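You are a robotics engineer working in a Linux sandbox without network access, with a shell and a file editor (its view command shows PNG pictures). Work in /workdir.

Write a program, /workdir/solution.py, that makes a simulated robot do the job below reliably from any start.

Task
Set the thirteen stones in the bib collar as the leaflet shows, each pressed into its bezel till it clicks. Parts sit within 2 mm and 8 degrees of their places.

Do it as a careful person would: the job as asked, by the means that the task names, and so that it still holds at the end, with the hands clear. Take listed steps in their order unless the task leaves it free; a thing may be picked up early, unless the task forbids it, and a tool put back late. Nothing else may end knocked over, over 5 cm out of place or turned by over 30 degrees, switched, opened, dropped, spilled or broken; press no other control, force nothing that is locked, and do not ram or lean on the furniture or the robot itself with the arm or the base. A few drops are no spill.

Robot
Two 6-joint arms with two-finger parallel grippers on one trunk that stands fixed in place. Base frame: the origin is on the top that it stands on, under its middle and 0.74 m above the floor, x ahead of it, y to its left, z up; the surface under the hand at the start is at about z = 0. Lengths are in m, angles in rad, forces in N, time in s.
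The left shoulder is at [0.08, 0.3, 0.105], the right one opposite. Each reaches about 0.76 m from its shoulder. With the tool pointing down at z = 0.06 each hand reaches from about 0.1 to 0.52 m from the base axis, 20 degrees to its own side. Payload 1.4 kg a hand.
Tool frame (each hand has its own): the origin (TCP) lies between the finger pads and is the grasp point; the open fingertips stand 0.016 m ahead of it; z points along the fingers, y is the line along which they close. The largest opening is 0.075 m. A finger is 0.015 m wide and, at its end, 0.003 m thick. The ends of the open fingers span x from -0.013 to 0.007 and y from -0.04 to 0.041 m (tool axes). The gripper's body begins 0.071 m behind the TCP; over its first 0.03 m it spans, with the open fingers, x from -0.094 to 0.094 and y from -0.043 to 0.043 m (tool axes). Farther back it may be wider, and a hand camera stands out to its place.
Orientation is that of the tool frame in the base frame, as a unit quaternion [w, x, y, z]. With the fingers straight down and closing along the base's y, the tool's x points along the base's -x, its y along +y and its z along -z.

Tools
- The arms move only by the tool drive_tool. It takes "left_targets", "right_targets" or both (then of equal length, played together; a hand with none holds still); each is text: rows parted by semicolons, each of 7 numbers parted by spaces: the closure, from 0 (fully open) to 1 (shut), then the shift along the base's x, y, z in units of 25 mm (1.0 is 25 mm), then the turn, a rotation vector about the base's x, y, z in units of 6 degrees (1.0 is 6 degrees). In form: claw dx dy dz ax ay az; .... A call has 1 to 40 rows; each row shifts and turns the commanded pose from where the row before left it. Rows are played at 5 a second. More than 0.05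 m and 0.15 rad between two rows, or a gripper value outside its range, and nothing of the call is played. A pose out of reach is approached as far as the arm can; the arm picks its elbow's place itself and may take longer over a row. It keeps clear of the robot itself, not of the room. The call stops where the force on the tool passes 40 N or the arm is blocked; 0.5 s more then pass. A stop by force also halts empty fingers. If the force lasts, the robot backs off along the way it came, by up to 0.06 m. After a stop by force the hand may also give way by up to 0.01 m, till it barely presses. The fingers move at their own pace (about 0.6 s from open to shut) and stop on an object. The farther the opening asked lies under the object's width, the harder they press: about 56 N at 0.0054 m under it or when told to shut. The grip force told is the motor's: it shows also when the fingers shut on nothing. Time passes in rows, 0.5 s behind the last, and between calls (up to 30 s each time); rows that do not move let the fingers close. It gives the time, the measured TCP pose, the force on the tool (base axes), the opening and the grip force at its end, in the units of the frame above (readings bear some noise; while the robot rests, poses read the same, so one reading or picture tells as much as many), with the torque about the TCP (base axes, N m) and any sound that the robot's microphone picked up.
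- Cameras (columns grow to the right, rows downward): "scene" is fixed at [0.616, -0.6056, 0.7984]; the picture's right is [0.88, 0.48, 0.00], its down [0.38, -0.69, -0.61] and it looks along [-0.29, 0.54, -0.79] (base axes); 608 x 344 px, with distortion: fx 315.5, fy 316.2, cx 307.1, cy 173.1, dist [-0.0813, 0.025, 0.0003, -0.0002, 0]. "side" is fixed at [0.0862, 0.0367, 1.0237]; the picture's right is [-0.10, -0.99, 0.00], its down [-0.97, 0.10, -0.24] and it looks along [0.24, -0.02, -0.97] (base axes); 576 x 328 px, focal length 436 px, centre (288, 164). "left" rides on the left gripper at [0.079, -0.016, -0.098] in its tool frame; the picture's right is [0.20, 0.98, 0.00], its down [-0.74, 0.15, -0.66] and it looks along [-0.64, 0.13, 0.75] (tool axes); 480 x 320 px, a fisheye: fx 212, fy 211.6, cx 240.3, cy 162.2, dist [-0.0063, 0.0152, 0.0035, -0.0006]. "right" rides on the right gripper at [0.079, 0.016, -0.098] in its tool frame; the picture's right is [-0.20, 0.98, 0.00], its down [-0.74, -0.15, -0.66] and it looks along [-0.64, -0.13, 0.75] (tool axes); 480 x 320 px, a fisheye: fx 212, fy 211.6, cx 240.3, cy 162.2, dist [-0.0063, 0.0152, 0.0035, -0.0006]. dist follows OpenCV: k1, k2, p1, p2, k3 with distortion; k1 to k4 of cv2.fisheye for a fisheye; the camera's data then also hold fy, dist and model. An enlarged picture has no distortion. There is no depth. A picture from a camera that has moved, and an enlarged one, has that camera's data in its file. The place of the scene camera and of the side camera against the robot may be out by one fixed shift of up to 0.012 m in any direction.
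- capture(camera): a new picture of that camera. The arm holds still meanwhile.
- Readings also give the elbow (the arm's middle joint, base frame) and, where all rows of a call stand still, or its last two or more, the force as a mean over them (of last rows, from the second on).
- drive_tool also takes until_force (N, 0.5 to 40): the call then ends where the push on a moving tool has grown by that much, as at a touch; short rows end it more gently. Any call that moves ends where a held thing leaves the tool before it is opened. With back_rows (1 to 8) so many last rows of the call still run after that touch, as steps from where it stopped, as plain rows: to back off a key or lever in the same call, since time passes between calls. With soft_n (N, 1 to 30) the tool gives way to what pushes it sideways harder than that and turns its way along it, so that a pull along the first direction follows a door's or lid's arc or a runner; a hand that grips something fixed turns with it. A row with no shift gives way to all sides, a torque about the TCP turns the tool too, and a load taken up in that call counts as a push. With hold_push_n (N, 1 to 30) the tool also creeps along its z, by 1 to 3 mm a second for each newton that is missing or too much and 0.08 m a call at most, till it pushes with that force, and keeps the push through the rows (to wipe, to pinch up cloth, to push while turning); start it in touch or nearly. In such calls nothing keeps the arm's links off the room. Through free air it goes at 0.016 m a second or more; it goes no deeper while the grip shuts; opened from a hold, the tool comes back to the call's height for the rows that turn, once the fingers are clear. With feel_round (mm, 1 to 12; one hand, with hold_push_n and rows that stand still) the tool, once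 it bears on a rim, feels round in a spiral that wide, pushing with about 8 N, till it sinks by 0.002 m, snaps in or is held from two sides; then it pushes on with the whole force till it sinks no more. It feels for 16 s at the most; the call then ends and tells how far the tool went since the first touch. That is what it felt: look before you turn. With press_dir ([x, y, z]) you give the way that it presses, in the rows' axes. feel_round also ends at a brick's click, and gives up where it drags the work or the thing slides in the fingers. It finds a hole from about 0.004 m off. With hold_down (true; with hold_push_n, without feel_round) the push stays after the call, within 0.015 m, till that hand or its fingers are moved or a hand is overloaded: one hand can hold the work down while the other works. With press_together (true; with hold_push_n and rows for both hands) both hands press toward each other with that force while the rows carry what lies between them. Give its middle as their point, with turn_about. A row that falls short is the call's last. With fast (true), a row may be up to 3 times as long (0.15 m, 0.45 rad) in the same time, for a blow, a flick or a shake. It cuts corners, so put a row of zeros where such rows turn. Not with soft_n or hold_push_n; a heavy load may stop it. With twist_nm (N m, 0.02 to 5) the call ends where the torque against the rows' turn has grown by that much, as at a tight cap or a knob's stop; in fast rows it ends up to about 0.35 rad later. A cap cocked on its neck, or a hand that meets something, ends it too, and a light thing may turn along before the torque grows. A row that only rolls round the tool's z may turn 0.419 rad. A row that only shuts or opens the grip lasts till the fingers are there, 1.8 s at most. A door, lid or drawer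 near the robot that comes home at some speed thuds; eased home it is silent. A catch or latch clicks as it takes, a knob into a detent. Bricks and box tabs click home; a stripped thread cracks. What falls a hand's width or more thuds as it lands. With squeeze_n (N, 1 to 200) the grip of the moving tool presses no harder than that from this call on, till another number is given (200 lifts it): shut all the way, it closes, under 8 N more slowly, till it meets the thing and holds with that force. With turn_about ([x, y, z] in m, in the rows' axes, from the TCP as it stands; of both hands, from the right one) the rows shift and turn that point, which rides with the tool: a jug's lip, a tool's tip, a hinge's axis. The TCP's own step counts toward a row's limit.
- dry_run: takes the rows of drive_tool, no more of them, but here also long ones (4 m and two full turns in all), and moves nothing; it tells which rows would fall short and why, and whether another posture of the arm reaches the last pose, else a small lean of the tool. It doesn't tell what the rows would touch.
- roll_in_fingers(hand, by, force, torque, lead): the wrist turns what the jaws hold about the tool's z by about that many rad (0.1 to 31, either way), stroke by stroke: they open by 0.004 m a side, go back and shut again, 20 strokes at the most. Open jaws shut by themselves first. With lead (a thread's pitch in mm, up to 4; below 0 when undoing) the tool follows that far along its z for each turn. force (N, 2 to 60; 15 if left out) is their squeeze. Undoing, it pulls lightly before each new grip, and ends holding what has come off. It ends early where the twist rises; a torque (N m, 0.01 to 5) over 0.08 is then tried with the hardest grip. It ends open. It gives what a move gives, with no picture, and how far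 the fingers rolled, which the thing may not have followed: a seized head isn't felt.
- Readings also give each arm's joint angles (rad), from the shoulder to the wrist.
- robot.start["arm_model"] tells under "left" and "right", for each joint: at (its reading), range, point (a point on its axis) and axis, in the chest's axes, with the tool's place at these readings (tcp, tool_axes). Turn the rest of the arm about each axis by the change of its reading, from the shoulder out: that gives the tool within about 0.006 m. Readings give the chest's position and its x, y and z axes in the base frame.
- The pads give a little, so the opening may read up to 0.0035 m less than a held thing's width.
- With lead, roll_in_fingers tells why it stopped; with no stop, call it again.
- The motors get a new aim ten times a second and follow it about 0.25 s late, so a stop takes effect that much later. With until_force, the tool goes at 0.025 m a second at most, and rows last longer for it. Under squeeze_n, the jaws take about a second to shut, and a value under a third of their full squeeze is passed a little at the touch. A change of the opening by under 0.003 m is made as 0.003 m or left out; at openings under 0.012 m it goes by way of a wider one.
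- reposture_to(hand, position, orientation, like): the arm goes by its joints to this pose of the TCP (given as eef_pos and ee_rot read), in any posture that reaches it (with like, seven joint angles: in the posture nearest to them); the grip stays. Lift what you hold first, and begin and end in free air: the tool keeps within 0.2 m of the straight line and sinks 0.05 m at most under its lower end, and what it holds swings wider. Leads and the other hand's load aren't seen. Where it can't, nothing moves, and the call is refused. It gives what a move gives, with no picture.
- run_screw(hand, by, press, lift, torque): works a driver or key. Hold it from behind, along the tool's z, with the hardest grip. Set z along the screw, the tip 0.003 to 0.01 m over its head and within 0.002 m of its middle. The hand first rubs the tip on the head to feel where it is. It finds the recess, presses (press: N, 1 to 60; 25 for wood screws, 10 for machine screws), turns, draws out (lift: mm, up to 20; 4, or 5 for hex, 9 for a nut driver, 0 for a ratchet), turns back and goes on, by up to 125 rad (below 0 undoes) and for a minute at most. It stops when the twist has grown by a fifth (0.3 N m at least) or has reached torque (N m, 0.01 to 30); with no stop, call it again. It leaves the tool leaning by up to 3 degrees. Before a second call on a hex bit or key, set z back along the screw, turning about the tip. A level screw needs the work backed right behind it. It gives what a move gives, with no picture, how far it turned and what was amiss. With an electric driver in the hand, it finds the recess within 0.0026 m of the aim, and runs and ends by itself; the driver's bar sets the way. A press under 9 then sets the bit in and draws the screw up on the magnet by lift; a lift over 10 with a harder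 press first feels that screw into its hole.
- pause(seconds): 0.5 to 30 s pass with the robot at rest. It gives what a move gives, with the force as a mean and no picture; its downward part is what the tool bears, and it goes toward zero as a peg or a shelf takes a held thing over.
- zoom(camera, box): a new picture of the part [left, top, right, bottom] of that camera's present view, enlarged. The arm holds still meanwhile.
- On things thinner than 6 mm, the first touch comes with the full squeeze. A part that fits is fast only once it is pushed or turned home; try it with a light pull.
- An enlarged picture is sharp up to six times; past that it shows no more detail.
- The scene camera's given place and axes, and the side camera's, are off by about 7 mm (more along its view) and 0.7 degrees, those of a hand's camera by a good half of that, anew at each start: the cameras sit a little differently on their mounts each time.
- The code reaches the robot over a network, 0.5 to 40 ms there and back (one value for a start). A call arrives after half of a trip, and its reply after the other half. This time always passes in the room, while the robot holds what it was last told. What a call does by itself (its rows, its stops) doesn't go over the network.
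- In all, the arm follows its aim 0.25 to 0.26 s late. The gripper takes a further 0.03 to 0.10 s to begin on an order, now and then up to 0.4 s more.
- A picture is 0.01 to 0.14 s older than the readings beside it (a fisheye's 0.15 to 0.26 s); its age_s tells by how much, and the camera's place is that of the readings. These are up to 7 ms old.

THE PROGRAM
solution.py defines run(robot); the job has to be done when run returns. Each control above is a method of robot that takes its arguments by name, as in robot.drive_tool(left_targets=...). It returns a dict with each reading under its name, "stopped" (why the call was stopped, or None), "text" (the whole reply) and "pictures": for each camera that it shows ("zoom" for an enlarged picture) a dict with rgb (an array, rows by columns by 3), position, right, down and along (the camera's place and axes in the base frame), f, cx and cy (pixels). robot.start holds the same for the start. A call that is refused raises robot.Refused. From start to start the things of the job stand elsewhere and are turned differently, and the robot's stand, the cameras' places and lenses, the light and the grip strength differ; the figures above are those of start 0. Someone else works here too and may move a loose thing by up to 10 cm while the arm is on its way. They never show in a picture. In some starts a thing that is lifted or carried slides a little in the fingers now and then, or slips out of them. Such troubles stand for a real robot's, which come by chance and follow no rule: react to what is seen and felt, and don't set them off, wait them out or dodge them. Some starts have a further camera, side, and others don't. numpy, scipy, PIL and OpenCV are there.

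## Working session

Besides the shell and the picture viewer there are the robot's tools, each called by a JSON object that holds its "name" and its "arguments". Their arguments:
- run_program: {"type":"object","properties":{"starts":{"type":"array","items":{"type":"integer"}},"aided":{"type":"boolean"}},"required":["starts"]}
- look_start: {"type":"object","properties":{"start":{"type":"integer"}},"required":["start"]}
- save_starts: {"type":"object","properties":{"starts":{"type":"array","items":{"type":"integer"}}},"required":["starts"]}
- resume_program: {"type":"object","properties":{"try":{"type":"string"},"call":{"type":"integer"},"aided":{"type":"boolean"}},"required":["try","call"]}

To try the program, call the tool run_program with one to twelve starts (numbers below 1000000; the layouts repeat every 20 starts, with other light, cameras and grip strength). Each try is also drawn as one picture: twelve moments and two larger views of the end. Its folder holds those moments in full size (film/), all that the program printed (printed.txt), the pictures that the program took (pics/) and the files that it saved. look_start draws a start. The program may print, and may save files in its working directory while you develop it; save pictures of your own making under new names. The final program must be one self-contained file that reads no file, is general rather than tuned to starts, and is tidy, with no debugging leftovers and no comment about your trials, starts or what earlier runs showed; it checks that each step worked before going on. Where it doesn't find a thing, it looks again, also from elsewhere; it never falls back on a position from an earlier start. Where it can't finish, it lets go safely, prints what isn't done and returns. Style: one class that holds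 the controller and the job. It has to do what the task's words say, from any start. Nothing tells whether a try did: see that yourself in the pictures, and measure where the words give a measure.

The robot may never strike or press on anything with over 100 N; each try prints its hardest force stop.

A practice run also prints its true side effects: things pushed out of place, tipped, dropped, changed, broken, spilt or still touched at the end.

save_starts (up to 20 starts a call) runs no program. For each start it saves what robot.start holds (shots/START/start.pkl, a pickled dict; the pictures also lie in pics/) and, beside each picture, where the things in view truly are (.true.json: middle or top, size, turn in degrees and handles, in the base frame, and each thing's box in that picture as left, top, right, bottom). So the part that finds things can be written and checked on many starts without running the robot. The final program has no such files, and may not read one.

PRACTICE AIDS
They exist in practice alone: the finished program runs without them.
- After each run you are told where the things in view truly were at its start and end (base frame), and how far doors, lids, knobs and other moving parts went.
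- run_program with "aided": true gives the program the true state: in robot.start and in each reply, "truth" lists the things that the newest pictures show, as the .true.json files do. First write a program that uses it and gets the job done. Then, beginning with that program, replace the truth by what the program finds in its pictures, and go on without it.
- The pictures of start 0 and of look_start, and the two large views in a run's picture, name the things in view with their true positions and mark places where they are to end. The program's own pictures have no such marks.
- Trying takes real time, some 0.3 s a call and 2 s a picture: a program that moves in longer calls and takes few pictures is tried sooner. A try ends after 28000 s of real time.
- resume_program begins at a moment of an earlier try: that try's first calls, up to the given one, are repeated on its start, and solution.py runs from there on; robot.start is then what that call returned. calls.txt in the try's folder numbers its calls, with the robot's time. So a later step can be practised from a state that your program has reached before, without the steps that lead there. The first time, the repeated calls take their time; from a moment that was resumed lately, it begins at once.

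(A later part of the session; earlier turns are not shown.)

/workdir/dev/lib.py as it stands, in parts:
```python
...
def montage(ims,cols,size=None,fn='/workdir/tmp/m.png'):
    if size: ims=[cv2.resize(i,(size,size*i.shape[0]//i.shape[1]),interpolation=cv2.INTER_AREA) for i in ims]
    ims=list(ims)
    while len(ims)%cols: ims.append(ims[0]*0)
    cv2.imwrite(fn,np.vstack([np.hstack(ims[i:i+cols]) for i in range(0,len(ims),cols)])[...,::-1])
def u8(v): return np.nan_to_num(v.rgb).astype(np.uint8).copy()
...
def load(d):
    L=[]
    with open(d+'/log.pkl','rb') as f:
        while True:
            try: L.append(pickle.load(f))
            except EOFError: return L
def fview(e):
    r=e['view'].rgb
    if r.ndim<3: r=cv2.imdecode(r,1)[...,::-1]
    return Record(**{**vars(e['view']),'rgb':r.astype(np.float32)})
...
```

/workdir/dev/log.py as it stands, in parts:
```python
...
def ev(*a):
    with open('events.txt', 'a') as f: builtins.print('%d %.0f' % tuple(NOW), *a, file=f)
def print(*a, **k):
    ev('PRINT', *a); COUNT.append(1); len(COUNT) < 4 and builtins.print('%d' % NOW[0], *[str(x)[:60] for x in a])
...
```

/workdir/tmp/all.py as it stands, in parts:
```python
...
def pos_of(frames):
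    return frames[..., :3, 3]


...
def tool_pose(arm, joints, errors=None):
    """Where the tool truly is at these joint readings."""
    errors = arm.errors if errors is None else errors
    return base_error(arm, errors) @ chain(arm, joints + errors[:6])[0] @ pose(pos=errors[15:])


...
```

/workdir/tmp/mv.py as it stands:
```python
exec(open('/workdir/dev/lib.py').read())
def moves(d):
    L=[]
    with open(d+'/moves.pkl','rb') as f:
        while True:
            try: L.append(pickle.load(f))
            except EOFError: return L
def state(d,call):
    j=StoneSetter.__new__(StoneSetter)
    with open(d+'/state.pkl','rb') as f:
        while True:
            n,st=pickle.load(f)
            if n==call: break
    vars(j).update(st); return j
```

{"name": "run_program", "arguments": {"starts": [0,5,8,15,18,19], "aided": true}}

```text
start 0: the program ran to its end; ended at 1716 s after 1258 calls; force stops 0; side effects: none; picture: runs/031_start0/film.png
truly, at the start (base frame, m): teal round stone middle [0.339, 0.033, 0.018], turned 84.0 degrees; teal round stone middle [0.47, 0.092, 0.018], turned -165.0 degrees; teal round stone middle [0.403, -0.281, 0.018], turned -62.0 degrees; teal round stone middle [0.306, 0.18, 0.018], turned 71.0 degrees; red round stone middle [0.46, -0.436, 0.018], turned 40.0 degrees; red round stone middle [0.486, -0.327, 0.018], turned 35.0 degrees; yellow round stone middle [0.4, 0.078, 0.018], turned -85.0 degrees; purple hexagon stone middle [0.309, -0.419, 0.018], turned -68.0 degrees; green drop stone middle [0.2, -0.154, 0.006], turned -64.0 degrees; white oval stone middle [0.405, 0.184, 0.018], turned 110.0 degrees; white oval stone middle [0.199, 0.064, 0.006], turned 153.0 degrees; blue square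 stone middle [0.392, -0.434, 0.018], turned -70.0 degrees; blue square stone middle [0.197, -0.214, 0.006], turned 62.0 degrees; beige project board middle [0.365, -0.12, 0.009], turned -90.0 degrees; bib collar middle [0.378, -0.12, 0.015], turned -90.0 degrees; leaflet middle [0.633, -0.123, 0.133], turned -90.0 degrees
truly, at the end (base frame, m): teal round stone middle [0.347, -0.152, 0.021], turned 156.0 degrees; teal round stone middle [0.348, -0.09, 0.021], turned 176.0 degrees; teal round stone middle [0.388, -0.197, 0.021], turned -58.0 degrees; teal round stone middle [0.391, -0.047, 0.021], turned 171.0 degrees; red round stone middle [0.363, -0.178, 0.021], turned 8.0 degrees; red round stone middle [0.365, -0.064, 0.021], turned 77.0 degrees; yellow round stone middle [0.341, -0.121, 0.021], turned 88.0 degrees; purple hexagon stone middle [0.309, -0.419, 0.018], turned -68.0 degrees; green drop stone middle [0.2, -0.154, 0.006], turned -64.0 degrees; white oval stone middle [0.313, -0.086, 0.021], turned 93.0 degrees; white oval stone middle [0.344, -0.296, 0.018], turned 89.0 degrees; blue square stone middle [0.328, -0.184, 0.021], turned -90.0 degrees; blue square stone middle [0.331, -0.057, 0.021], turned 89.0 degrees; bib collar middle [0.375, -0.121, 0.015], turned -91.0 degrees; beige project board middle [0.365, -0.12, 0.009], turned -90.0 degrees; leaflet middle [0.633, -0.123, 0.133], turned -90.0 degrees
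273 trying again: the yellow stone slipped out
536 trying again: the white stone slipped out
551 trying again: the right fingers did not get the white stone
set 10 clock 1716 real 2405 prints 4

start 5: the program ran to its end; ended at 1100 s after 848 calls; force stops 0; side effects: none; picture: runs/031_start5/film.png
truly, at the start (base frame, m): teal round stone middle [0.382, 0.19, 0.018], turned -158.0 degrees; teal round stone middle [0.475, 0.2, 0.018], turned 126.0 degrees; teal round stone middle [0.352, -0.168, 0.018], turned -69.0 degrees; teal round stone middle [0.29, 0.285, 0.018], turned -159.0 degrees; red round stone middle [0.347, -0.35, 0.018], turned -120.0 degrees; red round stone middle [0.5, -0.14, 0.018], turned -48.0 degrees; yellow round stone middle [0.345, 0.168, 0.018], turned -11.0 degrees; purple hexagon stone middle [0.198, -0.056, 0.006], turned -44.0 degrees; green drop stone middle [0.23, 0.23, 0.018], turned 116.0 degrees; white oval stone middle [0.355, 0.282, 0.018], turned -80.0 degrees; white oval stone middle [0.184, 0.185, 0.006], turned -116.0 degrees; blue square stone middle [0.425, -0.284, 0.018], turned 177.0 degrees; blue square stone middle [0.27, -0.188, 0.018], turned 32.0 degrees; beige project board middle [0.365, -0.02, 0.009], turned -90.0 degrees; bib collar middle [0.378, -0.02, 0.015], turned -90.0 degrees; leaflet middle [0.633, 0.001, 0.133], turned -90.0 degrees
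truly, at the end (base frame, m): teal round stone middle [0.351, 0.014, 0.021], turned 172.0 degrees; teal round stone middle [0.35, -0.047, 0.021], turned -90.0 degrees; teal round stone middle [0.392, -0.092, 0.021], turned -141.0 degrees; teal round stone middle [0.394, 0.058, 0.021], turned 158.0 degrees; red round stone middle [0.367, -0.074, 0.021], turned -109.0 degrees; red round stone middle [0.368, 0.04, 0.021], turned -19.0 degrees; yellow round stone middle [0.344, -0.017, 0.021], turned -117.0 degrees; purple hexagon stone middle [0.198, -0.056, 0.006], turned -44.0 degrees; green drop stone middle [0.23, 0.23, 0.018], turned 116.0 degrees; white oval stone middle [0.316, 0.018, 0.021], turned -91.0 degrees; white oval stone middle [0.329, -0.032, 0.021], turned -28.0 degrees; blue square stone middle [0.333, 0.047, 0.021], turned -180.0 degrees; blue square stone middle [0.332, -0.08, 0.021], turned -1.0 degrees; bib collar middle [0.378, -0.017, 0.015], turned -91.0 degrees; beige project board middle [0.365, -0.02, 0.009], turned -90.0 degrees
163 trying again: the teal stone slipped out
166 trying again: the teal stone is not where it was
292 trying again: the bezels do not show as expected
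set 10 clock 1100 real 1610 prints 51

start 8: the program ran to its end; ended at 1578 s after 1081 calls; force stops 0; side effects: none; picture: runs/031_start8/film.png
truly, at the start (base frame, m): teal round stone middle [0.393, 0.002, 0.018], turned -59.0 degrees; teal round stone middle [0.392, -0.261, 0.018], turned -33.0 degrees; teal round stone middle [0.421, -0.307, 0.018], turned -51.0 degrees; teal round stone middle [0.305, 0.154, 0.018], turned 94.0 degrees; red round stone middle [0.352, -0.371, 0.018], turned 1.0 degrees; red round stone middle [0.491, -0.295, 0.018], turned -156.0 degrees; yellow round stone middle [0.401, 0.043, 0.018], turned -30.0 degrees; purple hexagon stone middle [0.277, -0.452, 0.018], turned 175.0 degrees; green drop stone middle [0.217, 0.126, 0.018], turned 144.0 degrees; white oval stone middle [0.361, 0.236, 0.006], turned -175.0 degrees; white oval stone middle [0.313, 0.0, 0.018], turned -80.0 degrees; blue square stone middle [0.406, -0.403, 0.018], turned 14.0 degrees; blue square stone middle [0.226, -0.199, 0.018], turned -146.0 degrees; beige project board middle [0.365, -0.12, 0.009], turned -90.0 degrees; bib collar middle [0.378, -0.12, 0.015], turned -90.0 degrees; leaflet middle [0.637, -0.116, 0.133], turned -89.0 degrees
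truly, at the end (base frame, m): teal round stone middle [0.351, -0.09, 0.021], turned 12.0 degrees; teal round stone middle [0.35, -0.151, 0.021], turned 17.0 degrees; teal round stone middle [0.392, -0.196, 0.021], turned -39.0 degrees; teal round stone middle [0.394, -0.046, 0.021], turned -174.0 degrees; red round stone middle [0.367, -0.177, 0.021], turned 170.0 degrees; red round stone middle [0.368, -0.064, 0.021], turned 155.0 degrees; yellow round stone middle [0.344, -0.12, 0.021], turned -105.0 degrees; purple hexagon stone middle [0.314, -0.12, 0.021], turned -91.0 degrees; green drop stone middle [0.28, -0.119, 0.021], turned -90.0 degrees; white oval stone middle [0.316, -0.086, 0.021], turned -87.0 degrees; white oval stone middle [0.315, -0.154, 0.021], turned -94.0 degrees; blue square stone middle [0.332, -0.183, 0.021], turned 0.0 degrees; blue square stone middle [0.333, -0.057, 0.021], turned 179.0 degrees; bib collar middle [0.378, -0.121, 0.015], turned -91.0 degrees; beige project board middle [0.365, -0.12, 0.009], turned -90.0 degrees; leaflet middle [0.637, -0.116, 0.133], turned -89.0 degrees
192 trying again: the teal stone slipped out
293 trying again: the yellow stone slipped out
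296 trying again: the yellow stone is not where it was
set 13 clock 1578 real 2193 prints 21

start 15: the program ran to its end; ended at 1974 s after 1268 calls; force stops 1, the hardest at 40 N; side effects: none; picture: runs/031_start15/film.png
truly, at the start (base frame, m): teal round stone middle [0.326, 0.035, 0.018], turned -96.0 degrees; teal round stone middle [0.437, -0.26, 0.018], turned 149.0 degrees; teal round stone middle [0.477, -0.268, 0.018], turned -112.0 degrees; teal round stone middle [0.164, 0.096, 0.006], turned 51.0 degrees; red round stone middle [0.486, -0.356, 0.018], turned -148.0 degrees; red round stone middle [0.397, -0.321, 0.018], turned -174.0 degrees; yellow round stone middle [0.383, 0.001, 0.018], turned 32.0 degrees; purple hexagon stone middle [0.246, -0.284, 0.018], turned 176.0 degrees; green drop stone middle [0.293, 0.124, 0.018], turned 87.0 degrees; white oval stone middle [0.415, 0.16, 0.018], turned -97.0 degrees; white oval stone middle [0.254, 0.213, 0.018], turned 41.0 degrees; blue square stone middle [0.439, -0.397, 0.018], turned 36.0 degrees; blue square stone middle [0.199, -0.23, 0.006], turned 82.0 degrees; beige project board middle [0.365, -0.12, 0.009], turned -90.0 degrees; bib collar middle [0.378, -0.12, 0.015], turned -90.0 degrees; leaflet middle [0.626, -0.106, 0.133], turned -90.0 degrees
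truly, at the end (base frame, m): teal round stone middle [0.35, -0.089, 0.021], turned -37.0 degrees; teal round stone middle [0.35, -0.151, 0.021], turned 174.0 degrees; teal round stone middle [0.393, -0.195, 0.021], turned -161.0 degrees; teal round stone middle [0.392, -0.045, 0.021], turned -54.0 degrees; red round stone middle [0.367, -0.177, 0.021], turned -43.0 degrees; red round stone middle [0.366, -0.063, 0.021], turned -90.0 degrees; yellow round stone middle [0.341, -0.26, 0.019], turned 10.0 degrees; purple hexagon stone middle [0.246, -0.284, 0.018], turned 176.0 degrees; green drop stone middle [0.293, 0.124, 0.018], turned 87.0 degrees; white oval stone middle [0.415, 0.16, 0.018], turned -97.0 degrees; white oval stone middle [0.254, 0.213, 0.018], turned 41.0 degrees; blue square stone middle [0.439, -0.397, 0.018], turned 36.0 degrees; blue square stone middle [0.199, -0.23, 0.006], turned 82.0 degrees; bib collar middle [0.377, -0.12, 0.015], turned -90.0 degrees; beige project board middle [0.365, -0.12, 0.009], turned -90.0 degrees; leaflet middle [0.626, -0.106, 0.133], turned -90.0 degrees
222 trying again: the teal stone slipped out
225 trying again: the teal stone is not where it was
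305 trying again: the yellow stone slipped out
set 6 clock 1974 real 2848 prints 11

start 18: the program ran to its end; ended at 2059 s after 1391 calls; force stops 1, the hardest at 40 N; side effects: none; picture: runs/031_start18/film.png
truly, at the start (base frame, m): teal round stone middle [0.417, -0.241, 0.018], turned -6.0 degrees; teal round stone middle [0.427, 0.067, 0.018], turned 71.0 degrees; teal round stone middle [0.401, -0.281, 0.018], turned -171.0 degrees; teal round stone middle [0.294, 0.162, 0.018], turned 110.0 degrees; red round stone middle [0.361, -0.38, 0.018], turned -28.0 degrees; red round stone middle [0.479, -0.305, 0.018], turned -168.0 degrees; yellow round stone middle [0.471, 0.071, 0.018], turned 74.0 degrees; purple hexagon stone middle [0.197, -0.332, 0.006], turned -127.0 degrees; green drop stone middle [0.312, 0.203, 0.018], turned -115.0 degrees; white oval stone middle [0.391, 0.172, 0.018], turned -151.0 degrees; white oval stone middle [0.293, 0.027, 0.018], turned 158.0 degrees; blue square stone middle [0.367, -0.44, 0.018], turned -89.0 degrees; blue square stone middle [0.249, -0.266, 0.018], turned 0.0 degrees; beige project board middle [0.365, -0.12, 0.009], turned -90.0 degrees; bib collar middle [0.378, -0.12, 0.015], turned -90.0 degrees; leaflet middle [0.636, -0.15, 0.133], turned -89.0 degrees
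truly, at the end (base frame, m): teal round stone middle [0.347, -0.15, 0.021], turned 85.0 degrees; teal round stone middle [0.347, -0.088, 0.021], turned -17.0 degrees; teal round stone middle [0.39, -0.194, 0.021], turned -155.0 degrees; teal round stone middle [0.39, -0.044, 0.021], turned 36.0 degrees; red round stone middle [0.364, -0.176, 0.021], turned 75.0 degrees; red round stone middle [0.364, -0.062, 0.021], turned -79.0 degrees; yellow round stone middle [0.341, -0.119, 0.021], turned -8.0 degrees; purple hexagon stone middle [0.197, -0.332, 0.006], turned -127.0 degrees; green drop stone middle [0.312, 0.203, 0.018], turned -115.0 degrees; white oval stone middle [0.391, 0.172, 0.018], turned -150.0 degrees; white oval stone middle [0.293, 0.027, 0.018], turned 158.0 degrees; blue square stone middle [0.333, -0.154, 0.024], turned -1.0 degrees; blue square stone middle [0.329, -0.056, 0.021], turned 0.0 degrees; bib collar middle [0.375, -0.119, 0.015], turned -90.0 degrees; beige project board middle [0.365, -0.12, 0.009], turned -90.0 degrees; pink postal box right side middle [0.15, -0.043, -0.158], turned to -0.0 degrees (shut 90.0, open 0.0)
truly, parts that move: pink postal box right side turns from 90 (shut) to 0 (open) degrees: -0 at the start, -0 to -0 on the way, -0 at the end
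251 trying again: the yellow stone slipped out
266 trying again: the right fingers did not get the yellow stone
282 trying again: the right fingers did not get the yellow stone
set 8 clock 2059 real 2585 prints 53

start 19: the program ran to its end; ended at 1451 s after 931 calls; force stops 0; side effects: none; picture: runs/031_start19/film.png
truly, at the start (base frame, m): teal round stone middle [0.319, 0.048, 0.018], turned -112.0 degrees; teal round stone middle [0.42, 0.09, 0.018], turned 157.0 degrees; teal round stone middle [0.386, -0.188, 0.018], turned 40.0 degrees; teal round stone middle [0.19, 0.226, 0.018], turned 147.0 degrees; red round stone middle [0.414, -0.329, 0.018], turned 130.0 degrees; red round stone middle [0.38, -0.252, 0.018], turned 68.0 degrees; yellow round stone middle [0.445, 0.124, 0.018], turned 32.0 degrees; purple hexagon stone middle [0.217, -0.316, 0.018], turned 165.0 degrees; green drop stone middle [0.176, -0.078, 0.018], turned -156.0 degrees; white oval stone middle [0.429, 0.196, 0.018], turned 145.0 degrees; white oval stone middle [0.14, 0.106, 0.006], turned -174.0 degrees; blue square stone middle [0.366, -0.378, 0.018], turned 26.0 degrees; blue square stone middle [0.217, -0.19, 0.018], turned -171.0 degrees; beige project board middle [0.315, -0.07, 0.009], turned -90.0 degrees; bib collar middle [0.328, -0.07, 0.015], turned -90.0 degrees; leaflet middle [0.575, -0.046, 0.133], turned -89.0 degrees
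truly, at the end (base frame, m): teal round stone middle [0.296, -0.041, 0.021], turned -34.0 degrees; teal round stone middle [0.339, 0.004, 0.021], turned 126.0 degrees; teal round stone middle [0.296, -0.102, 0.021], turned 8.0 degrees; teal round stone middle [0.339, -0.146, 0.021], turned -73.0 degrees; red round stone middle [0.313, -0.128, 0.021], turned -155.0 degrees; red round stone middle [0.313, -0.014, 0.021], turned 112.0 degrees; yellow round stone middle [0.29, -0.071, 0.021], turned 154.0 degrees; purple hexagon stone middle [0.26, -0.071, 0.021], turned 150.0 degrees; green drop stone middle [0.226, -0.071, 0.021], turned -91.0 degrees; white oval stone middle [0.261, -0.037, 0.021], turned 90.0 degrees; white oval stone middle [0.261, -0.105, 0.021], turned 89.0 degrees; blue square stone middle [0.278, -0.008, 0.021], turned 90.0 degrees; blue square stone middle [0.279, -0.134, 0.021], turned -180.0 degrees; bib collar middle [0.324, -0.071, 0.015], turned -90.0 degrees; beige project board middle [0.315, -0.07, 0.009], turned -90.0 degrees; leaflet middle [0.575, -0.046, 0.133], turned -89.0 degrees
139 trying again: the teal stone slipped out
158 trying again: the right fingers did not get the teal stone
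270 trying again: the teal stone slipped out
set 13 clock 1451 real 2037 prints 15
```

```bash
cd /workdir; cat > tmp/ev.sh <<'E'
#!/bin/bash
# ev.sh run from to
awk -v a=$2 -v b=$3 '$1>=a && $1<=b' runs/$1/events.txt | grep -v " touch \| settle \| hold \| collar \[\|pressed at\|heard drive_tool snap\|press True" | sed 's/trying again: //; s/  */ /g' | cut -c1-${4:-150}
E
chmod +x tmp/ev.sh; for s in 0 5 8 15 18 19; do echo "-- $s"; grep "FAULT\|=====" runs/031_start$s/events.txt | sed 's/  */ /g; s/=====.*) /=/' | awk '{$2=""; printf "%s;", $0}'; echo; done; tmp/ev.sh 031_start0 530 720; tail -3 runs/031_start0/events.txt | cut -c1-200
```

```text
-- 0
114  =teal;141  =teal;167  =teal;195  =teal;227  =yellow;270  FAULT drop beside yellow [-100.4 8.4 45.6];323  FAULT collar [-11.1 35.7];323  =red;354  =red;381  =blue;437  =blue;465  =white;493  =white;533  FAULT drop hover white [-110.5 -34.5 44.9];
-- 5
116  =teal;143  =teal;160  FAULT drop beside teal [-89.9 48.1 41.5];213  =teal;245  FAULT collar [ 24.4 -84.4];245  =teal;305  =yellow;324  FAULT drop way yellow [-66.2 65.2 68.2];360  =red;387  =red;413  =blue;450  =blue;480  =white;511  =white;529  FAULT drop beside white [-103.8 -49.6 42.4];
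-- 8
114  =teal;141  =teal;171  =teal;189  FAULT drop way teal [-78.1 -31.1 54.2];244  =teal;271  =yellow;290  FAULT drop beside yellow [-70.5 20.1 43.5];381  FAULT drop beside yellow [-67.9 -15.9 46.6];735  =red;766  =red;784  FAULT drop hover red [-60.1 -54.4 46.1];852  =blue;870  FAULT drop way blue [-93.3 63.4 62.3];938  =blue;967  =white;995  =white;1022  =green;1051  =purple;
-- 15
115  =teal;142  =teal;169  =teal;200  =teal;219  FAULT drop beside teal [-23.5 -61.2 45.9];284  =yellow;302  FAULT drop way yellow [-69.1 19.8 67.2];1128  =red;1145  FAULT drop beside red [-59.8 67.4 43.7];1187  FAULT drop hover red [-59.2 56.9 46.2];1240  =red;
-- 18
113  =teal;142  =teal;170  FAULT collar [ 51.7 -10.8];170  =teal;202  =teal;228  =yellow;248  FAULT drop hover yellow [-83. 1.4 40.8];386  FAULT drop beside yellow [-74. 4.8 45.9];410  FAULT drop hover yellow [-82.2 0.6 43.1];562  =red;595  =red;612  FAULT drop beside red [-81.6 -54.3 45.7];727  =blue;756  =blue;773  FAULT drop beside blue [-95.7 -46.3 45.5];
-- 19
119  =teal;136  FAULT drop beside teal [-34.1 81.7 47.5];214  =teal;247  =teal;267  FAULT drop beside teal [-82.9 -41.8 44.9];317  FAULT drop beside teal [-73.9 -19.1 44.4];349  =teal;391  FAULT drop hover teal [-33.9 -75.9 45.8];433  FAULT drop beside teal [-40.7 -71.7 45.8];484  =yellow;517  =red;545  =red;571  =blue;613  =blue;767  =white;795  =white;875  =green;902  =purple;
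531 801 picked w 14.5 sup [0.84, 0.86] off [-0.4 0. -0.1]
533 804 FAULT drop hover white [-110.5 -34.5 44.9]
536 808 PRINT the white stone slipped out
543 815 inspect [ 302.4 -151.8 23.2] tilt 0 worth [0.75, 0.75] err [-9.6 2.2 1.2] yaw -4 truetilt 0
544 815 pick right deep tilt 0 w 16.0 level False cost 0.39 [ 25. 16. 107. 58. 88. 29.]
551 829 picked w 19.3 sup [0.86, 0.86] off [0. 0. 0.]
551 829 PRINT the right fingers did not get the white stone
560 837 inspect [ 302.7 -152.5 23.6] tilt 0 worth [0.77, 0.72] err [-9.3 1.5 1.6] yaw -4 truetilt 0
561 837 pick right deep tilt 20 w 16.0 level False cost 0.60 [ 31. 0. 125. 40. 99. 34.]
568 851 picked w 14.5 sup [0.85, 0.83] off [ 0. 0. -0.1]
570 854 put right [ 329.1 -257. 33.3] tool 20 stone 0
581 865 inspect [ 334.5 -257.6 18. ] tilt 0 worth [0.86] err [-7.5 2.4 0. ] yaw 0 truetilt 0
582 865 pick right deep tilt 0 w 16.0 level True cost 0.14 [ 6. 17. 107. 57. 88. 7.]
589 878 picked w 14.5 sup [0.87, 0.8] off [ 1. 0. -0.7]
591 881 put right [ 335. -292. 29.8] tool 0 stone 0
602 891 inspect [ 335.3 -292.5 18. ] tilt 0 worth [0.84] err [-7.7 2.5 0. ] yaw 1 truetilt 0
603 891 pick right deep tilt 0 w 16.0 level True cost 0.03 [ -0. 17. 107. 57. 88. 3.]
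610 904 picked w 14.7 sup [0.84, 0.78] off [ 0.1 0. -0.2]
612 906 put right [ 334.1 -292. 30.4] tool 0 stone 0
623 916 inspect [ 335.8 -293.4 18. ] tilt 0 worth [0.84] err [-8.2 1.6 0. ] yaw 0 truetilt 0
624 916 pick right deep tilt 0 w 16.0 level True cost 0.03 [ -1. 17. 107. 57. 88. 4.]
631 929 picked w 14.9 sup [0.85, 0.78] off [ 0.1 0. -0.5]
633 931 put right [ 334.1 -292. 30.1] tool 0 stone 0
644 942 inspect [ 335.3 -293.6 18. ] tilt 0 worth [0.83] err [-7.7 2.4 0. ] yaw 0 truetilt 0
645 942 pick right deep tilt 0 w 16.0 level True cost 0.03 [ -1. 17. 107. 57. 88. 4.]
652 955 picked w 14.7 sup [0.86, 0.74] off [-0.2 0. -0.8]
654 956 put right [ 333.8 -292. 29.8] tool 0 stone 0
665 967 inspect [ 335. -292.9 18. ] tilt 0 worth [0.83] err [-8. 3.1 0. ] yaw 0 truetilt 0
666 967 pick right deep tilt 0 w 16.0 level True cost 0.03 [ -0. 17. 107. 57. 88. 4.]
673 980 picked w 14.7 sup [0.85, 0.75] off [ 0.4 0. -0.2]
675 981 put right [ 334.4 -292. 30.4] tool 0 stone 0
686 992 inspect [ 335.1 -294. 18. ] tilt 0 worth [0.82] err [-7.9 3. 0. ] yaw 1 truetilt 0
687 992 pick right deep tilt 0 w 16.0 level True cost 0.03 [ -1. 17. 107. 57. 88. 3.]
694 1004 picked w 14.7 sup [0.85, 0.82] off [1.3 0. 0.6]
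696 1006 put right [ 335.3 -292. 31.1] tool 0 stone 0
707 1016 inspect [ 334.3 -293.4 18. ] tilt 0 worth [0.85] err [-7.7 2.6 0. ] yaw 1 truetilt 0
708 1016 pick right deep tilt 0 w 16.0 level True cost 0.03 [ -0. 17. 108. 57. 88. 3.]
715 1034 picked w 14.5 sup [0.84, 0.77] off [ 0.7 0. -0.3]
717 1035 put right [ 334.7 -292. 30.3] tool 0 stone 0
1253 1708  put right [ 335.4 -292.    31.2] tool 0 stone 0
1255 1710    touch 1 -0.7 [ 1.3 -1.5 -1.2  0.1 -0.  -0.1] [2.2, -0.5, 4.7]
1258 1716 PRINT not set: white oval, green drop, purple hexagon
```

```bash
cd /workdir; tmp/ev.sh 031_start5 527 640 120 | head -32; echo ...; grep PRINT runs/031_start5/events.txt | sed 's/.*PRINT //' | sort | uniq -c;  echo; tmp/ev.sh 031_start15 300 480 120 | head -40; grep PRINT runs/031_start15/events.txt | sed 's/.*PRINT //' | cut -c1-100| sort | uniq -c
```

```text
527 767 picked w 14.6 sup [0.85, 0.68] off [ 0.2 0. -0.5]
529 771 FAULT drop beside white [-103.8 -49.6 42.4]
532 776 PRINT the white stone slipped out
543 792 inspect [326.4 -39.3 23.3] tilt 17 worth [0.82, 0.77, 0.76, 0.57] err [ 1.4 -5.3 0.3] yaw -3 truetilt 15
545 798 pick left deep tilt 50 w 20.8 level False cost 2.96 [ 40. 15. 116. 14. 47. -41.]
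551 811 ! drive_tool stopped in row 3 (left hand): the held thing left the tool; the commanded pose is now the measured 
551 811 picked w 12.5 sup [0.69, 0.72] off [0. 0. 0.]
551 811 PRINT stopped in row 3 (left hand): the held thing left the tool; the commanded pose is now the measured one
558 825 inspect [324.8 -41.8 22.4] tilt 16 worth [] err [-4.2 -9.8 1.4] yaw -37 truetilt 0
558 825 PRINT the white stone is not where it was
577 844 inspect [408.7 44.4 25. ] tilt 0 worth [] err [92.7 26.4 4. ] yaw 1 truetilt 0
577 844 PRINT the white stone is not where it was
599 878 inspect [378.6 28.7 25. ] tilt 0 worth [] err [62.6 10.7 4. ] yaw 1 truetilt 0
599 878 PRINT the white stone is not where it was
620 907 inspect [356.5 -12.7 25. ] tilt 0 worth [] err [27.5 19.3 4. ] yaw -62 truetilt 0
620 907 PRINT the white stone is not where it was
638 941 inspect [ 2.4 -134.1 6. ] tilt 0 worth [] err [-326.6 -102.1 -15. ] yaw -62 truetilt 0
638 941 PRINT the white stone is not where it was
...
      1 not set: white oval, green drop, purple hexagon
      9 trying again: it found no way there; nothing moved
      1 trying again: no hand can get a view of the white stone
      1 trying again: stopped in row 3 (left hand): the held thing left the tool; the commanded pose is now the measured one
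      1 trying again: the bezels do not show as expected
      2 trying again: the blue stone is not where it was
     23 trying again: the right arm fell short
      1 trying again: the teal stone is not where it was
      1 trying again: the teal stone slipped out
      8 trying again: the white stone is not where it was
      1 trying again: the white stone slipped out
      1 trying again: the yellow stone is not where it was
      1 trying again: the yellow stone slipped out

300 470 picked w 14.3 sup [0.8, 0.69] off [0.1 0. 0.5]
302 475 FAULT drop way yellow [-69.1 19.8 67.2]
305 481 PRINT the yellow stone slipped out
315 490 inspect [ 346.2 -124.3 25. ] tilt 0 worth [0.62, 0.52, 0.59, 0.53] err [-71.8 44.7 5. ] yaw 0 truetilt 111
315 490 PRINT what looked like a yellow stone has not its shape
335 513 inspect [328. -51. 25.] tilt 0 worth [] err [-90. 118. 5.] yaw 0 truetilt 111
335 513 PRINT the yellow stone is not where it was
355 542 inspect [ 314.4 -158.8 25. ] tilt 0 worth [] err [-103.6 10.2 5. ] yaw 0 truetilt 111
355 542 PRINT the yellow stone is not where it was
381 574 inspect [ 367.5 -181.1 25. ] tilt 0 worth [0.6, 0.54, 0.58, 0.53] err [-50.5 -12.1 5. ] yaw 0 truetilt 111
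381 574 PRINT what looked like a yellow stone has not its shape
391 585 inspect [ 420.9 -173.7 20.1] tilt 111 worth [0.98, 0.97] err [ 2.9 -4.7 0.1] yaw 0 truetilt 111
392 585 pick right deep tilt 0 w 15.5 level False cost 0.83 [15. 34. 80. 66. 88. 39.]
399 599 picked w 14.6 sup [0.95, 0.88] off [-1. 0. 0.3]
401 604 put right [248.5 -60. 35.7] tool 20 stone 91
415 619 inspect [251.8 -55.3 19.8] tilt 89 worth [0.87, 0.87] err [ 0.8 -4.3 -0.2] yaw 0 truetilt 90
416 619 pick right deep tilt 50 w 15.5 level True cost 1.44 [ 48. -18. 154. -6. 80. -6.]
423 634 picked w 14.6 sup [0.91, 0.85] off [-1.1 0. -0.1]
425 641 put right [246.3 -49.4 31.3] tool -28 stone 11
439 658 inspect [252. -49.3 18. ] tilt 180 worth [0.92, 0.95] err [ 2. -1.3 -0. ] yaw 0 truetilt 180
440 658 pick right deep tilt -28 w 15.5 level True cost 0.33 [ 71. 32. 94. 70. 110. -52.]
447 675 picked w 14.6 sup [0.92, 0.82] off [-0.5 0. 0.8]
449 680 put right [245.7 -64.8 30.2] tool 50 stone 102
463 697 inspect [252.9 -49.9 19.9] tilt 89 worth [0.86, 0.88] err [ 0.9 -3.9 -0.1] yaw 0 truetilt 90
464 697 pick right deep tilt 50 w 15.5 level True cost 1.44 [ 49. -16. 153. -7. 80. -6.]
471 712 picked w 14.6 sup [0.91, 0.88] off [-0.1 0. 0.3]
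473 719 put right [245.4 -48.9 31.3] tool -28 stone 11
      1 not set: yellow round, blue square, blue square, white oval, white oval, green drop, purple hexagon
      1 trying again: stopped in row 8 (right hand): the force on the tool passed its limit at 40 N (the rea
      2 trying again: the red stone slipped out
      1 trying again: the teal stone is not where it was
      1 trying again: the teal stone slipped out
      2 trying again: the yellow stone is not where it was
      1 trying again: the yellow stone slipped out
      2 trying again: what looked like a yellow stone has not its shape
```

```bash
cd /workdir; tmp/ev.sh 031_start18 770 900 120 | head -24; echo ...; grep PRINT runs/031_start18/events.txt | sed 's/.*PRINT //' | cut -c1-100 | sort | uniq -c; echo; tmp/ev.sh 031_start8 380 735 110 | grep -v "picked\| pick " | head -50
```

```text
771 1160 picked w 14.9 sup [0.84, 0.71] off [0.6 0. 0.8]
773 1164 FAULT drop beside blue [-95.7 -46.3 45.5]
776 1168 PRINT the blue stone slipped out
779 1170 inspect [ 323.6 -191.5 18. ] tilt 0 worth [] err [ -9.4 -37.5 -6. ] yaw 1 truetilt 127
779 1170 PRINT the blue stone is not where it was
794 1182 PRINT no blue stone is in sight
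811 1202 PRINT no blue stone is in sight
827 1220 PRINT no blue stone is in sight
847 1264 PRINT no blue stone is in sight
866 1292 PRINT no blue stone is in sight
883 1325 PRINT no blue stone is in sight
...
      1 not set: blue square, white oval, white oval, green drop, purple hexagon
     24 trying again: no blue stone is in sight
      1 trying again: stopped in row 12 (right hand): the arm was blocked; the commanded pose is now the mea
      1 trying again: stopped in row 12 (right hand): the force on the tool passed its limit at 40 N (the re
      1 trying again: the blue stone is not where it was
      1 trying again: the blue stone slipped out
      7 trying again: the left arm fell short
      1 trying again: the red stone is not where it was
      1 trying again: the red stone slipped out
      1 trying again: the right arm fell short
      4 trying again: the right fingers did not get the red stone
      6 trying again: the right fingers did not get the yellow stone
      1 trying again: the yellow stone is not where it was
      3 trying again: the yellow stone slipped out

381 585 FAULT drop beside yellow [-67.9 -15.9 46.6]
384 590 PRINT the yellow stone slipped out
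387 592 inspect [ 346.6 -124.6 18. ] tilt 0 worth [] err [-30.4 23.4 -2. ] yaw 0 truetilt 15
387 592 PRINT the yellow stone is not where it was
411 616 inspect [ 378.4 -152.3 18. ] tilt 0 worth [0.73, 0.73, 0.68] err [ 1.4 -4.3 -2. ] yaw 0 truetilt 15
411 616 PRINT no hand can take the yellow stone
418 624 inspect [ 377.7 -151.3 18. ] tilt 0 worth [0.73, 0.72, 0.66] err [ 0.7 -3.3 -2. ] yaw 0 truetilt 15
418 624 PRINT no hand can take the yellow stone
445 660 inspect [ 369.4 -183. 25. ] tilt 0 worth [0.62, 0.53, 0.59, 0.53] err [ -7.6 -35. 5. ] yaw 0 truetilt 
445 660 PRINT what looked like a yellow stone has not its shape
467 685 inspect [ 320.3 -158.4 25. ] tilt 0 worth [] err [-56.7 -10.4 5. ] yaw 0 truetilt 15
467 685 PRINT the yellow stone is not where it was
490 732 inspect [ 335.1 -185.8 25. ] tilt 0 worth [] err [-41.9 -37.8 5. ] yaw 0 truetilt 15
490 732 PRINT the yellow stone is not where it was
490 732 calibrated [(7, np.float64(1.5)), (7, np.float64(1.1))]
544 807 survey [('gr', 1.9), ('wh', 2.0), ('wh', 1.4), ('wh', 1.2), ('ye', 1.2), ('bl', 1.9), ('re', 1.9), ('r
569 847 inspect [ 378.4 -152.6 18. ] tilt 0 worth [0.73, 0.73, 0.67] err [ 1.4 -4.6 -2. ] yaw 0 truetilt 15
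569 847 PRINT no hand can take the yellow stone
576 855 inspect [ 378. -151.8 18. ] tilt 0 worth [0.73, 0.72, 0.67] err [ 1. -3.8 -2. ] yaw 0 truetilt 15
576 855 PRINT no hand can take the yellow stone
611 913 inspect [ 369.6 -180.4 25. ] tilt 0 worth [0.6, 0.55, 0.59, 0.49] err [ -7.4 -32.4 5. ] yaw 0 truetilt
611 913 PRINT what looked like a yellow stone has not its shape
637 937 inspect [ 334.8 -186.8 25. ] tilt 0 worth [0.55, 0.47, 0.53, 0.49] err [-42.2 -38.8 5. ] yaw 0 truetil
637 937 PRINT what looked like a yellow stone has not its shape
642 946 ! drive_tool stopped in row 13 (right hand): the arm was blocked; the commanded pose is now the measur
642 946 PRINT stopped in row 13 (right hand): the arm was blocked; the commanded pose is now the measured one
670 984 inspect [ 378. -152.2 18. ] tilt 0 worth [0.72, 0.71, 0.66] err [ 1. -4.2 -2. ] yaw 0 truetilt 15
670 984 PRINT no hand can take the yellow stone
694 1010 inspect [ 377.6 -152. 21. ] tilt 0 worth [0.71, 0.72, 0.67] err [ 0.6 -4. 1. ] yaw 0 truetilt 15
704 1026 put right [253. -52.1 34.8] tool 0 stone 0
716 1039 inspect [253.3 -52.8 18. ] tilt 0 worth [0.84] err [ 2.3 -1.8 0. ] yaw 0 truetilt 0
735 1064 ===== (82, 44) red
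```

```bash
cd /workdir; grep -n "   !\|PRINT" runs/031_start5/events.txt | awk -F: '{print $2 $3 $4}' | awk '$1>640' | sed 's/trying again//' | cut -c1-230 | head -14; echo; grep "   !" runs/031_start18/events.txt runs/031_start8/events.txt runs/031_start15/events.txt | cut -c10-210 | head -16; python3 - <<'E'
exec(open('tmp/mv.py').read())
for d,cs in (('031_start5',()),):
    M=moves('runs/'+d)
    for m in M[-7:]: print(m['call'],m['h'],m['by'],m['by2'],np.degrees(m['q']).round(),np.degrees(m['aim']).round())
E
```

```text
654 965 PRINT  the white stone is not where it was
667 973 PRINT  no hand can get a view of the white stone
672 979 PRINT  the white stone is not where it was
675 987 PRINT  the white stone is not where it was
676 989    ! drive_tool None ["row 9 (row 9 the arm would meet the robot's body; short by 0.025 m and 0.105 rad)"]
676 989 PRINT  the right arm fell short
679 994    ! drive_tool None ["row 9 (row 9 the arm would meet the robot's body; short by 0.007 m and 0.035 rad)"]
679 994 PRINT  the right arm fell short
688 999    ! drive_tool None ["row 9 (row 9 the arm would meet the robot's body; short by 0.011 m and 0.035 rad)"]
688 999 PRINT  the right arm fell short
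691 1004    ! drive_tool None ["row 10 (row 10 the arm would meet the robot's body; short by 0.008 m and 0.035 rad)"]
691 1004 PRINT  the right arm fell short
694 1008    ! drive_tool None ["row 9 (row 9 the arm would meet the robot's body; short by 0.013 m and 0.052 rad)"]
694 1008 PRINT  the right arm fell short

start18/events.txt:1028 1540    ! drive_tool None ["row 3 (row 3: the arm would meet the robot's body; short by 0.004 m and 0.0 rad)"]
start18/events.txt:1056 1581    ! drive_tool stopped in row 12 (right hand): the arm was blocked; the commanded pose is now the measured one []
start18/events.txt:1160 1724    ! drive_tool None ['row 5 (row 5: the arm would meet the other arm; short by 0.016 m and 0.017 rad)']
start18/events.txt:1163 1728    ! drive_tool None ['row 5 (row 5: the arm would meet the other arm; short by 0.008 m and 0.017 rad)']
start18/events.txt:1281 1910    ! drive_tool stopped in row 12 (right hand): the force on the tool passed its limit at 40 N (the readings are from after the stop); the commanded pose is now the measure
start18/events.txt:1385 2052    ! drive_tool None ['row 5 (row 5: the arm would meet the other arm; short by 0.015 m and 0.017 rad)']
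start18/events.txt:1388 2056    ! drive_tool None ['row 6 (row 6: the arm would meet the other arm; short by 0.037 m and 0.052 rad)']
start18/events.txt:1389 2057    ! drive_tool None ["row 4 (row 4: the arm would meet the robot's body; short by 0.014 m and 0.017 rad)"]
start18/events.txt:1390 2058    ! drive_tool None ["row 1 (row 1: the arm would meet the robot's body; short by 0.012 m and 0.017 rad)"]
start18/events.txt:1391 2059    ! drive_tool None ["row 1 (row 1: the arm would meet the robot's body; short by 0.014 m and 0.017 rad)"]
start8/events.txt:642 946    ! drive_tool stopped in row 13 (right hand): the arm was blocked; the commanded pose is now the measured one []
start15/events.txt:1100 1735    ! drive_tool stopped in row 8 (right hand): the force on the tool passed its limit at 40 N (the readings are from after the stop); the commanded pose is now the measured
639 right park make_room [-12.  -3. 100.  85.  91.  -2.] [-12.  -2. 100.  86.  91.  -3.]
641 left travel travel [ 77.  22.  70.  81.  70. 106.] [ 78.  22.  70.  81.  69. 107.]
643 left park make_room [-13.  -3.  99.  81.  88.   5.] [-13.  -4. 100.  81.  89.   6.]
653 left travel travel [101.  36.  74.  66.  82. 104.] [102.  37.  74.  66.  82. 104.]
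655 left park make_room [-13.  -3. 100.  81.  88.   5.] [-13.  -4. 100.  81.  89.   6.]
671 right travel travel [116. -25. 141.  63.  84. 111.] [117. -26. 141.  63.  84. 111.]
674 right travel travel [141.   7. 112.  62.  91.  -4.] [141.   8. 112.  62.  91.  -4.]
```

```bash
cd /workdir; python3 - <<'E'
exec(open('tmp/mv.py').read())
for d,cs in (('031_start18',(1028,1056,1160,1281)),('031_start8',(642,)),('031_start15',(1100,))):
    M=moves('runs/'+d); L=load('runs/'+d); j=state('runs/'+d,[int(l.split()[0]) for l in open('runs/'+d+'/events.txt') if '=====' in l][-1])
    print(d,'board',pos_of(j.board))
    for c in cs:
        i=[k for k,m in enumerate(M) if m['call']<c][-1]
        for m in M[i-1:i+2]:
            a=j.arms[m['h']=='right']; print(c,m['call'],m['h'],m['by'],m['by2'],'from',np.degrees(m['q0']).round(),pos_of(tool_pose(a,m['q0'])).round(2),'to',np.degrees(m['q']).round(),pos_of(tool_pose(a,m['q'])).round(2))
E
tmp/ev.sh 031_start15 1075 1105
```

```text
031_start18 board [ 0.362 -0.129  0.   ]
1028 1018 left park make_room from [-7. 33. 46. 77. 89.  3.] [0.5  0.34 0.19] to [-12.  -3. 100.  80.  90.   4.] [0.27 0.33 0.16]
1028 1020 right travel travel from [-12.  -3. 100.  83.  89.   1.] [ 0.26 -0.35  0.16] to [ 99. -33. 129.  54.  87.  -2.] [ 0.02 -0.1   0.13]
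1028 1031 right park make_room from [ 99. -34. 127.  56.  87.  -1.] [ 0.02 -0.11  0.14] to [-12.  -2.  99.  84.  89.   0.] [ 0.26 -0.35  0.16]
1056 1050 right travel travel from [-73.   5.  81.  84.  90.   2.] [ 0.14 -0.58  0.2 ] to [-38.  31.  50.  79.  90.   1.] [ 0.39 -0.57  0.19]
1056 1053 right travel travel from [-38.  31.  50.  79.  90.   1.] [ 0.39 -0.57  0.19] to [-30.  44.  38.  78.  90.   1.] [ 0.47 -0.55  0.15]
1056 1059 right park make_room from [-40.  40.  38.  83.  90.   1.] [ 0.4  -0.6   0.18] to [-12.  -3. 100.  83.  89.   0.] [ 0.26 -0.35  0.16]
1160 1153 left travel travel from [-13.  36.  52.  69.  89.   3.] [0.51 0.39 0.15] to [ 83.  27.  62.  71.  78. -32.] [ 0.11 -0.13  0.15]
1160 1158 left travel travel from [ 83.  27.  62.  71.  78. -33.] [ 0.11 -0.13  0.15] to [105.  44.  52.  48. 116.  40.] [-0.02 -0.25  0.1 ]
1160 1168 left travel travel from [106.  46.  42.  55. 115.  40.] [-0.04 -0.26  0.13] to [ 47. -14. 106.  81. 109. -94.] [0.29 0.19 0.19]
1281 1275 right travel travel from [-73.   5.  82.  83.  90.   2.] [ 0.13 -0.58  0.2 ] to [-38.  30.  51.  78.  90.   1.] [ 0.39 -0.57  0.19]
1281 1278 right travel travel from [-38.  30.  51.  78.  90.   1.] [ 0.39 -0.57  0.19] to [-31.  43.  38.  78.  90.   1.] [ 0.47 -0.55  0.15]
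1281 1284 right park make_room from [-40.  39.  38.  82.  90.   1.] [ 0.4  -0.6   0.18] to [-12.  -3. 100.  84.  89.   0.] [ 0.26 -0.35  0.16]
031_start8 board [ 0.368 -0.123  0.   ]
642 636 right travel travel from [ 23. -16. 132.  34.  88.   0.] [ 0.31 -0.2   0.07] to [ 22.   1. 114.  53.  78. -45.] [ 0.33 -0.2   0.07]
642 639 right travel travel from [ 22.   1. 114.  53.  78. -45.] [ 0.33 -0.2   0.07] to [-31.  41.  43.  75.  88.  -1.] [ 0.47 -0.54  0.15]
642 645 right park make_room from [-37.  37.  44.  77.  88.  -1.] [ 0.43 -0.57  0.18] to [-12.  -3. 100.  81.  88.  -0.] [ 0.28 -0.34  0.16]
031_start15 board [ 0.368 -0.123  0.   ]
1100 1095 right travel travel from [ 52.  -9. 129.  32.  87.   0.] [ 0.24 -0.07  0.06] to [ 51.   7. 109.  54.  78. -45.] [ 0.26 -0.06  0.07]
1100 1098 right travel travel from [ 51.   7. 109.  54.  77. -45.] [ 0.26 -0.06  0.07] to [ 48. -20. 149.   2.  80.  -6.] [ 0.25 -0.06  0.05]
1100 1103 right rise rise from [ 49. -21. 151.  -0.  82.  -4.] [ 0.25 -0.06  0.05] to [ 49. -24. 148.   7.  82.  -4.] [ 0.24 -0.06  0.07]
1080 1703 picked w 14.3 sup [0.89, 0.82] off [-0.9 0. 0.8]
1082 1709 put right [245.6 -65. 29.9] tool 50 stone 102
1096 1726 inspect [254.6 -51.9 19.9] tilt 89 worth [0.86, 0.88] err [ 0.6 -3.9 -0.1] yaw 0 truetilt 90
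1097 1726 pick right deep tilt 50 w 15.5 level True cost 1.44 [ 48. -16. 153. -7. 80. -6.]
1100 1735 ! drive_tool stopped in row 8 (right hand): the force on the tool passed its limit at 40 N (the readings are from after the stop); the comma
1100 1735 picked w 25.8 sup [0.9] off [0. 0. 0.]
1100 1735 PRINT stopped in row 8 (right hand): the force on the tool passed its limit at 40 N (the readings are from after the stop); the commanded po
```

```bash
cd /workdir; cat runs/029_*/events.txt runs/03[01]_*/events.txt | grep -A2 "tilt 50\|tool 50\|tilt 44\|tool 44" | grep "touch\|pick right\|pick left\| put " | sed 's/  */ /g' | cut -d' ' -f3- | awk '/touch/{print prev " => " $3, $(NF-2), $(NF-1), $NF} {prev=$0}' | cut -c1-130 | sort | uniq | awk 'NR%2==0' | head -40; python3 - <<'E'
exec(open('dev/lib.py').read())
L=load('runs/031_start18'); ims=[cv2.resize(u8(fview(e)),(330,330)) for e in L if 1047<=e['call']<=1055]
s=cv2.imread('runs/031_start18/pics/000_scene.png')[...,::-1]
top=np.hstack((ims+[ims[0]*0]*3)[:3]); montage([np.vstack([top,cv2.resize(s,(990,560))])],1)
E
```

```text
pick left deep tilt 50 w 16.0 level True cost 1.22 [ 84. 31. 99. 17. 127. 41.] => -0.2 [-1.8, -0.2, 3.0]
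pick right deep tilt 50 w 15.5 level True cost 1.44 [ 34. 4. 136. -7. 106. 17.] => 0.2 [0.1, -0.8, 5.4]
pick right deep tilt 50 w 15.5 level True cost 1.44 [ 48. -18. 154. -6. 80. -6.] => 0.1 [0.6, 0.6, 3.1]
pick right deep tilt 50 w 15.5 level True cost 1.44 [ 49. -16. 154. -7. 80. -6.] => 0.0 [-0.4, 0.7, 3.3]
pick right deep tilt 50 w 15.6 level True cost 1.44 [ 48. -16. 153. -7. 79. -7.] => -0.0 [-0.2, -0.6, 3.1]
pick right deep tilt 50 w 15.6 level True cost 1.44 [ 48. -16. 153. -7. 79. -7.] => -0.1 [0.9, -0.5, 3.4]
pick right deep tilt 50 w 15.6 level True cost 1.44 [ 48. -16. 153. -7. 79. -7.] => 0.0 [0.1, -1.0, 3.2]
pick right deep tilt 50 w 15.6 level True cost 1.44 [ 48. -17. 154. -7. 79. -7.] => -0.0 [0.1, -1.4, 3.0]
put left [184.1 48.3 29.1] tool 50 stone 11 => -0.7 [-1.4, 2.7, 4.6]
put left [240.6 77.4 28.9] tool 50 stone 102 => 0.2 [-0.6, 4.2, 2.6]
put left [250.8 -32.9 29.9] tool 50 stone 15 => -1.5 [-0.3, 0.3, 4.2]
put left [254.9 81.7 29.3] tool 50 stone 102 => -0.5 [0.2, 0.5, 3.7]
put left [319.2 170.5 29.1] tool 50 stone 102 => 0.2 [-3.1, 1.0, 5.5]
put right [ 322.4 -148.1 31.6] tool 50 stone 102 => 1.5 [-2.6, -0.7, 6.2]
put right [ 324.4 -147. 29.9] tool 50 stone 102 => 1.1 [-1.6, -1.3, 5.0]
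put right [ 326.4 -145.9 32.8] tool 50 stone 102 => 1.4 [-4.1, -2.3, 7.1]
put right [ 326.8 -166.6 28.9] tool 50 stone 30 => -0.3 [-3.3, -1.4, 11.7]
put right [ 346.3 -172. 29.4] tool 50 stone 24 => 2.3 [-3.8, -1.9, 8.2]
put right [195.5 -55.7 29.4] tool 50 stone 24 => -0.2 [-1.5, -2.4, 7.1]
put right [214.6 -13.5 30.2] tool 50 stone 22 => 0.4 [-1.4, -3.2, 6.0]
put right [245.6 -64.9 30.7] tool 50 stone 102 => 0.5 [-1.5, -2.8, 5.8]
put right [245.6 -65. 30.3] tool 50 stone 102 => 0.7 [-2.1, -1.3, 6.5]
put right [245.7 -64.8 30.1] tool 50 stone 102 => 1.0 [-2.0, -3.0, 6.1]
put right [245.8 -64.7 30. ] tool 50 stone 102 => 1.0 [-2.7, -2.1, 6.3]
put right [246. -64.3 30. ] tool 50 stone 102 => 0.5 [-2.4, -1.1, 5.4]
put right [246.2 -64. 29.5] tool 50 stone 102 => 1.1 [-2.8, -2.4, 5.6]
put right [246.3 -63.8 30.1] tool 50 stone 102 => 0.5 [-2.3, -2.8, 5.6]
put right [247. -62.5 29. ] tool 50 stone 10 => 0.4 [-2.2, -3.4, 6.7]
```

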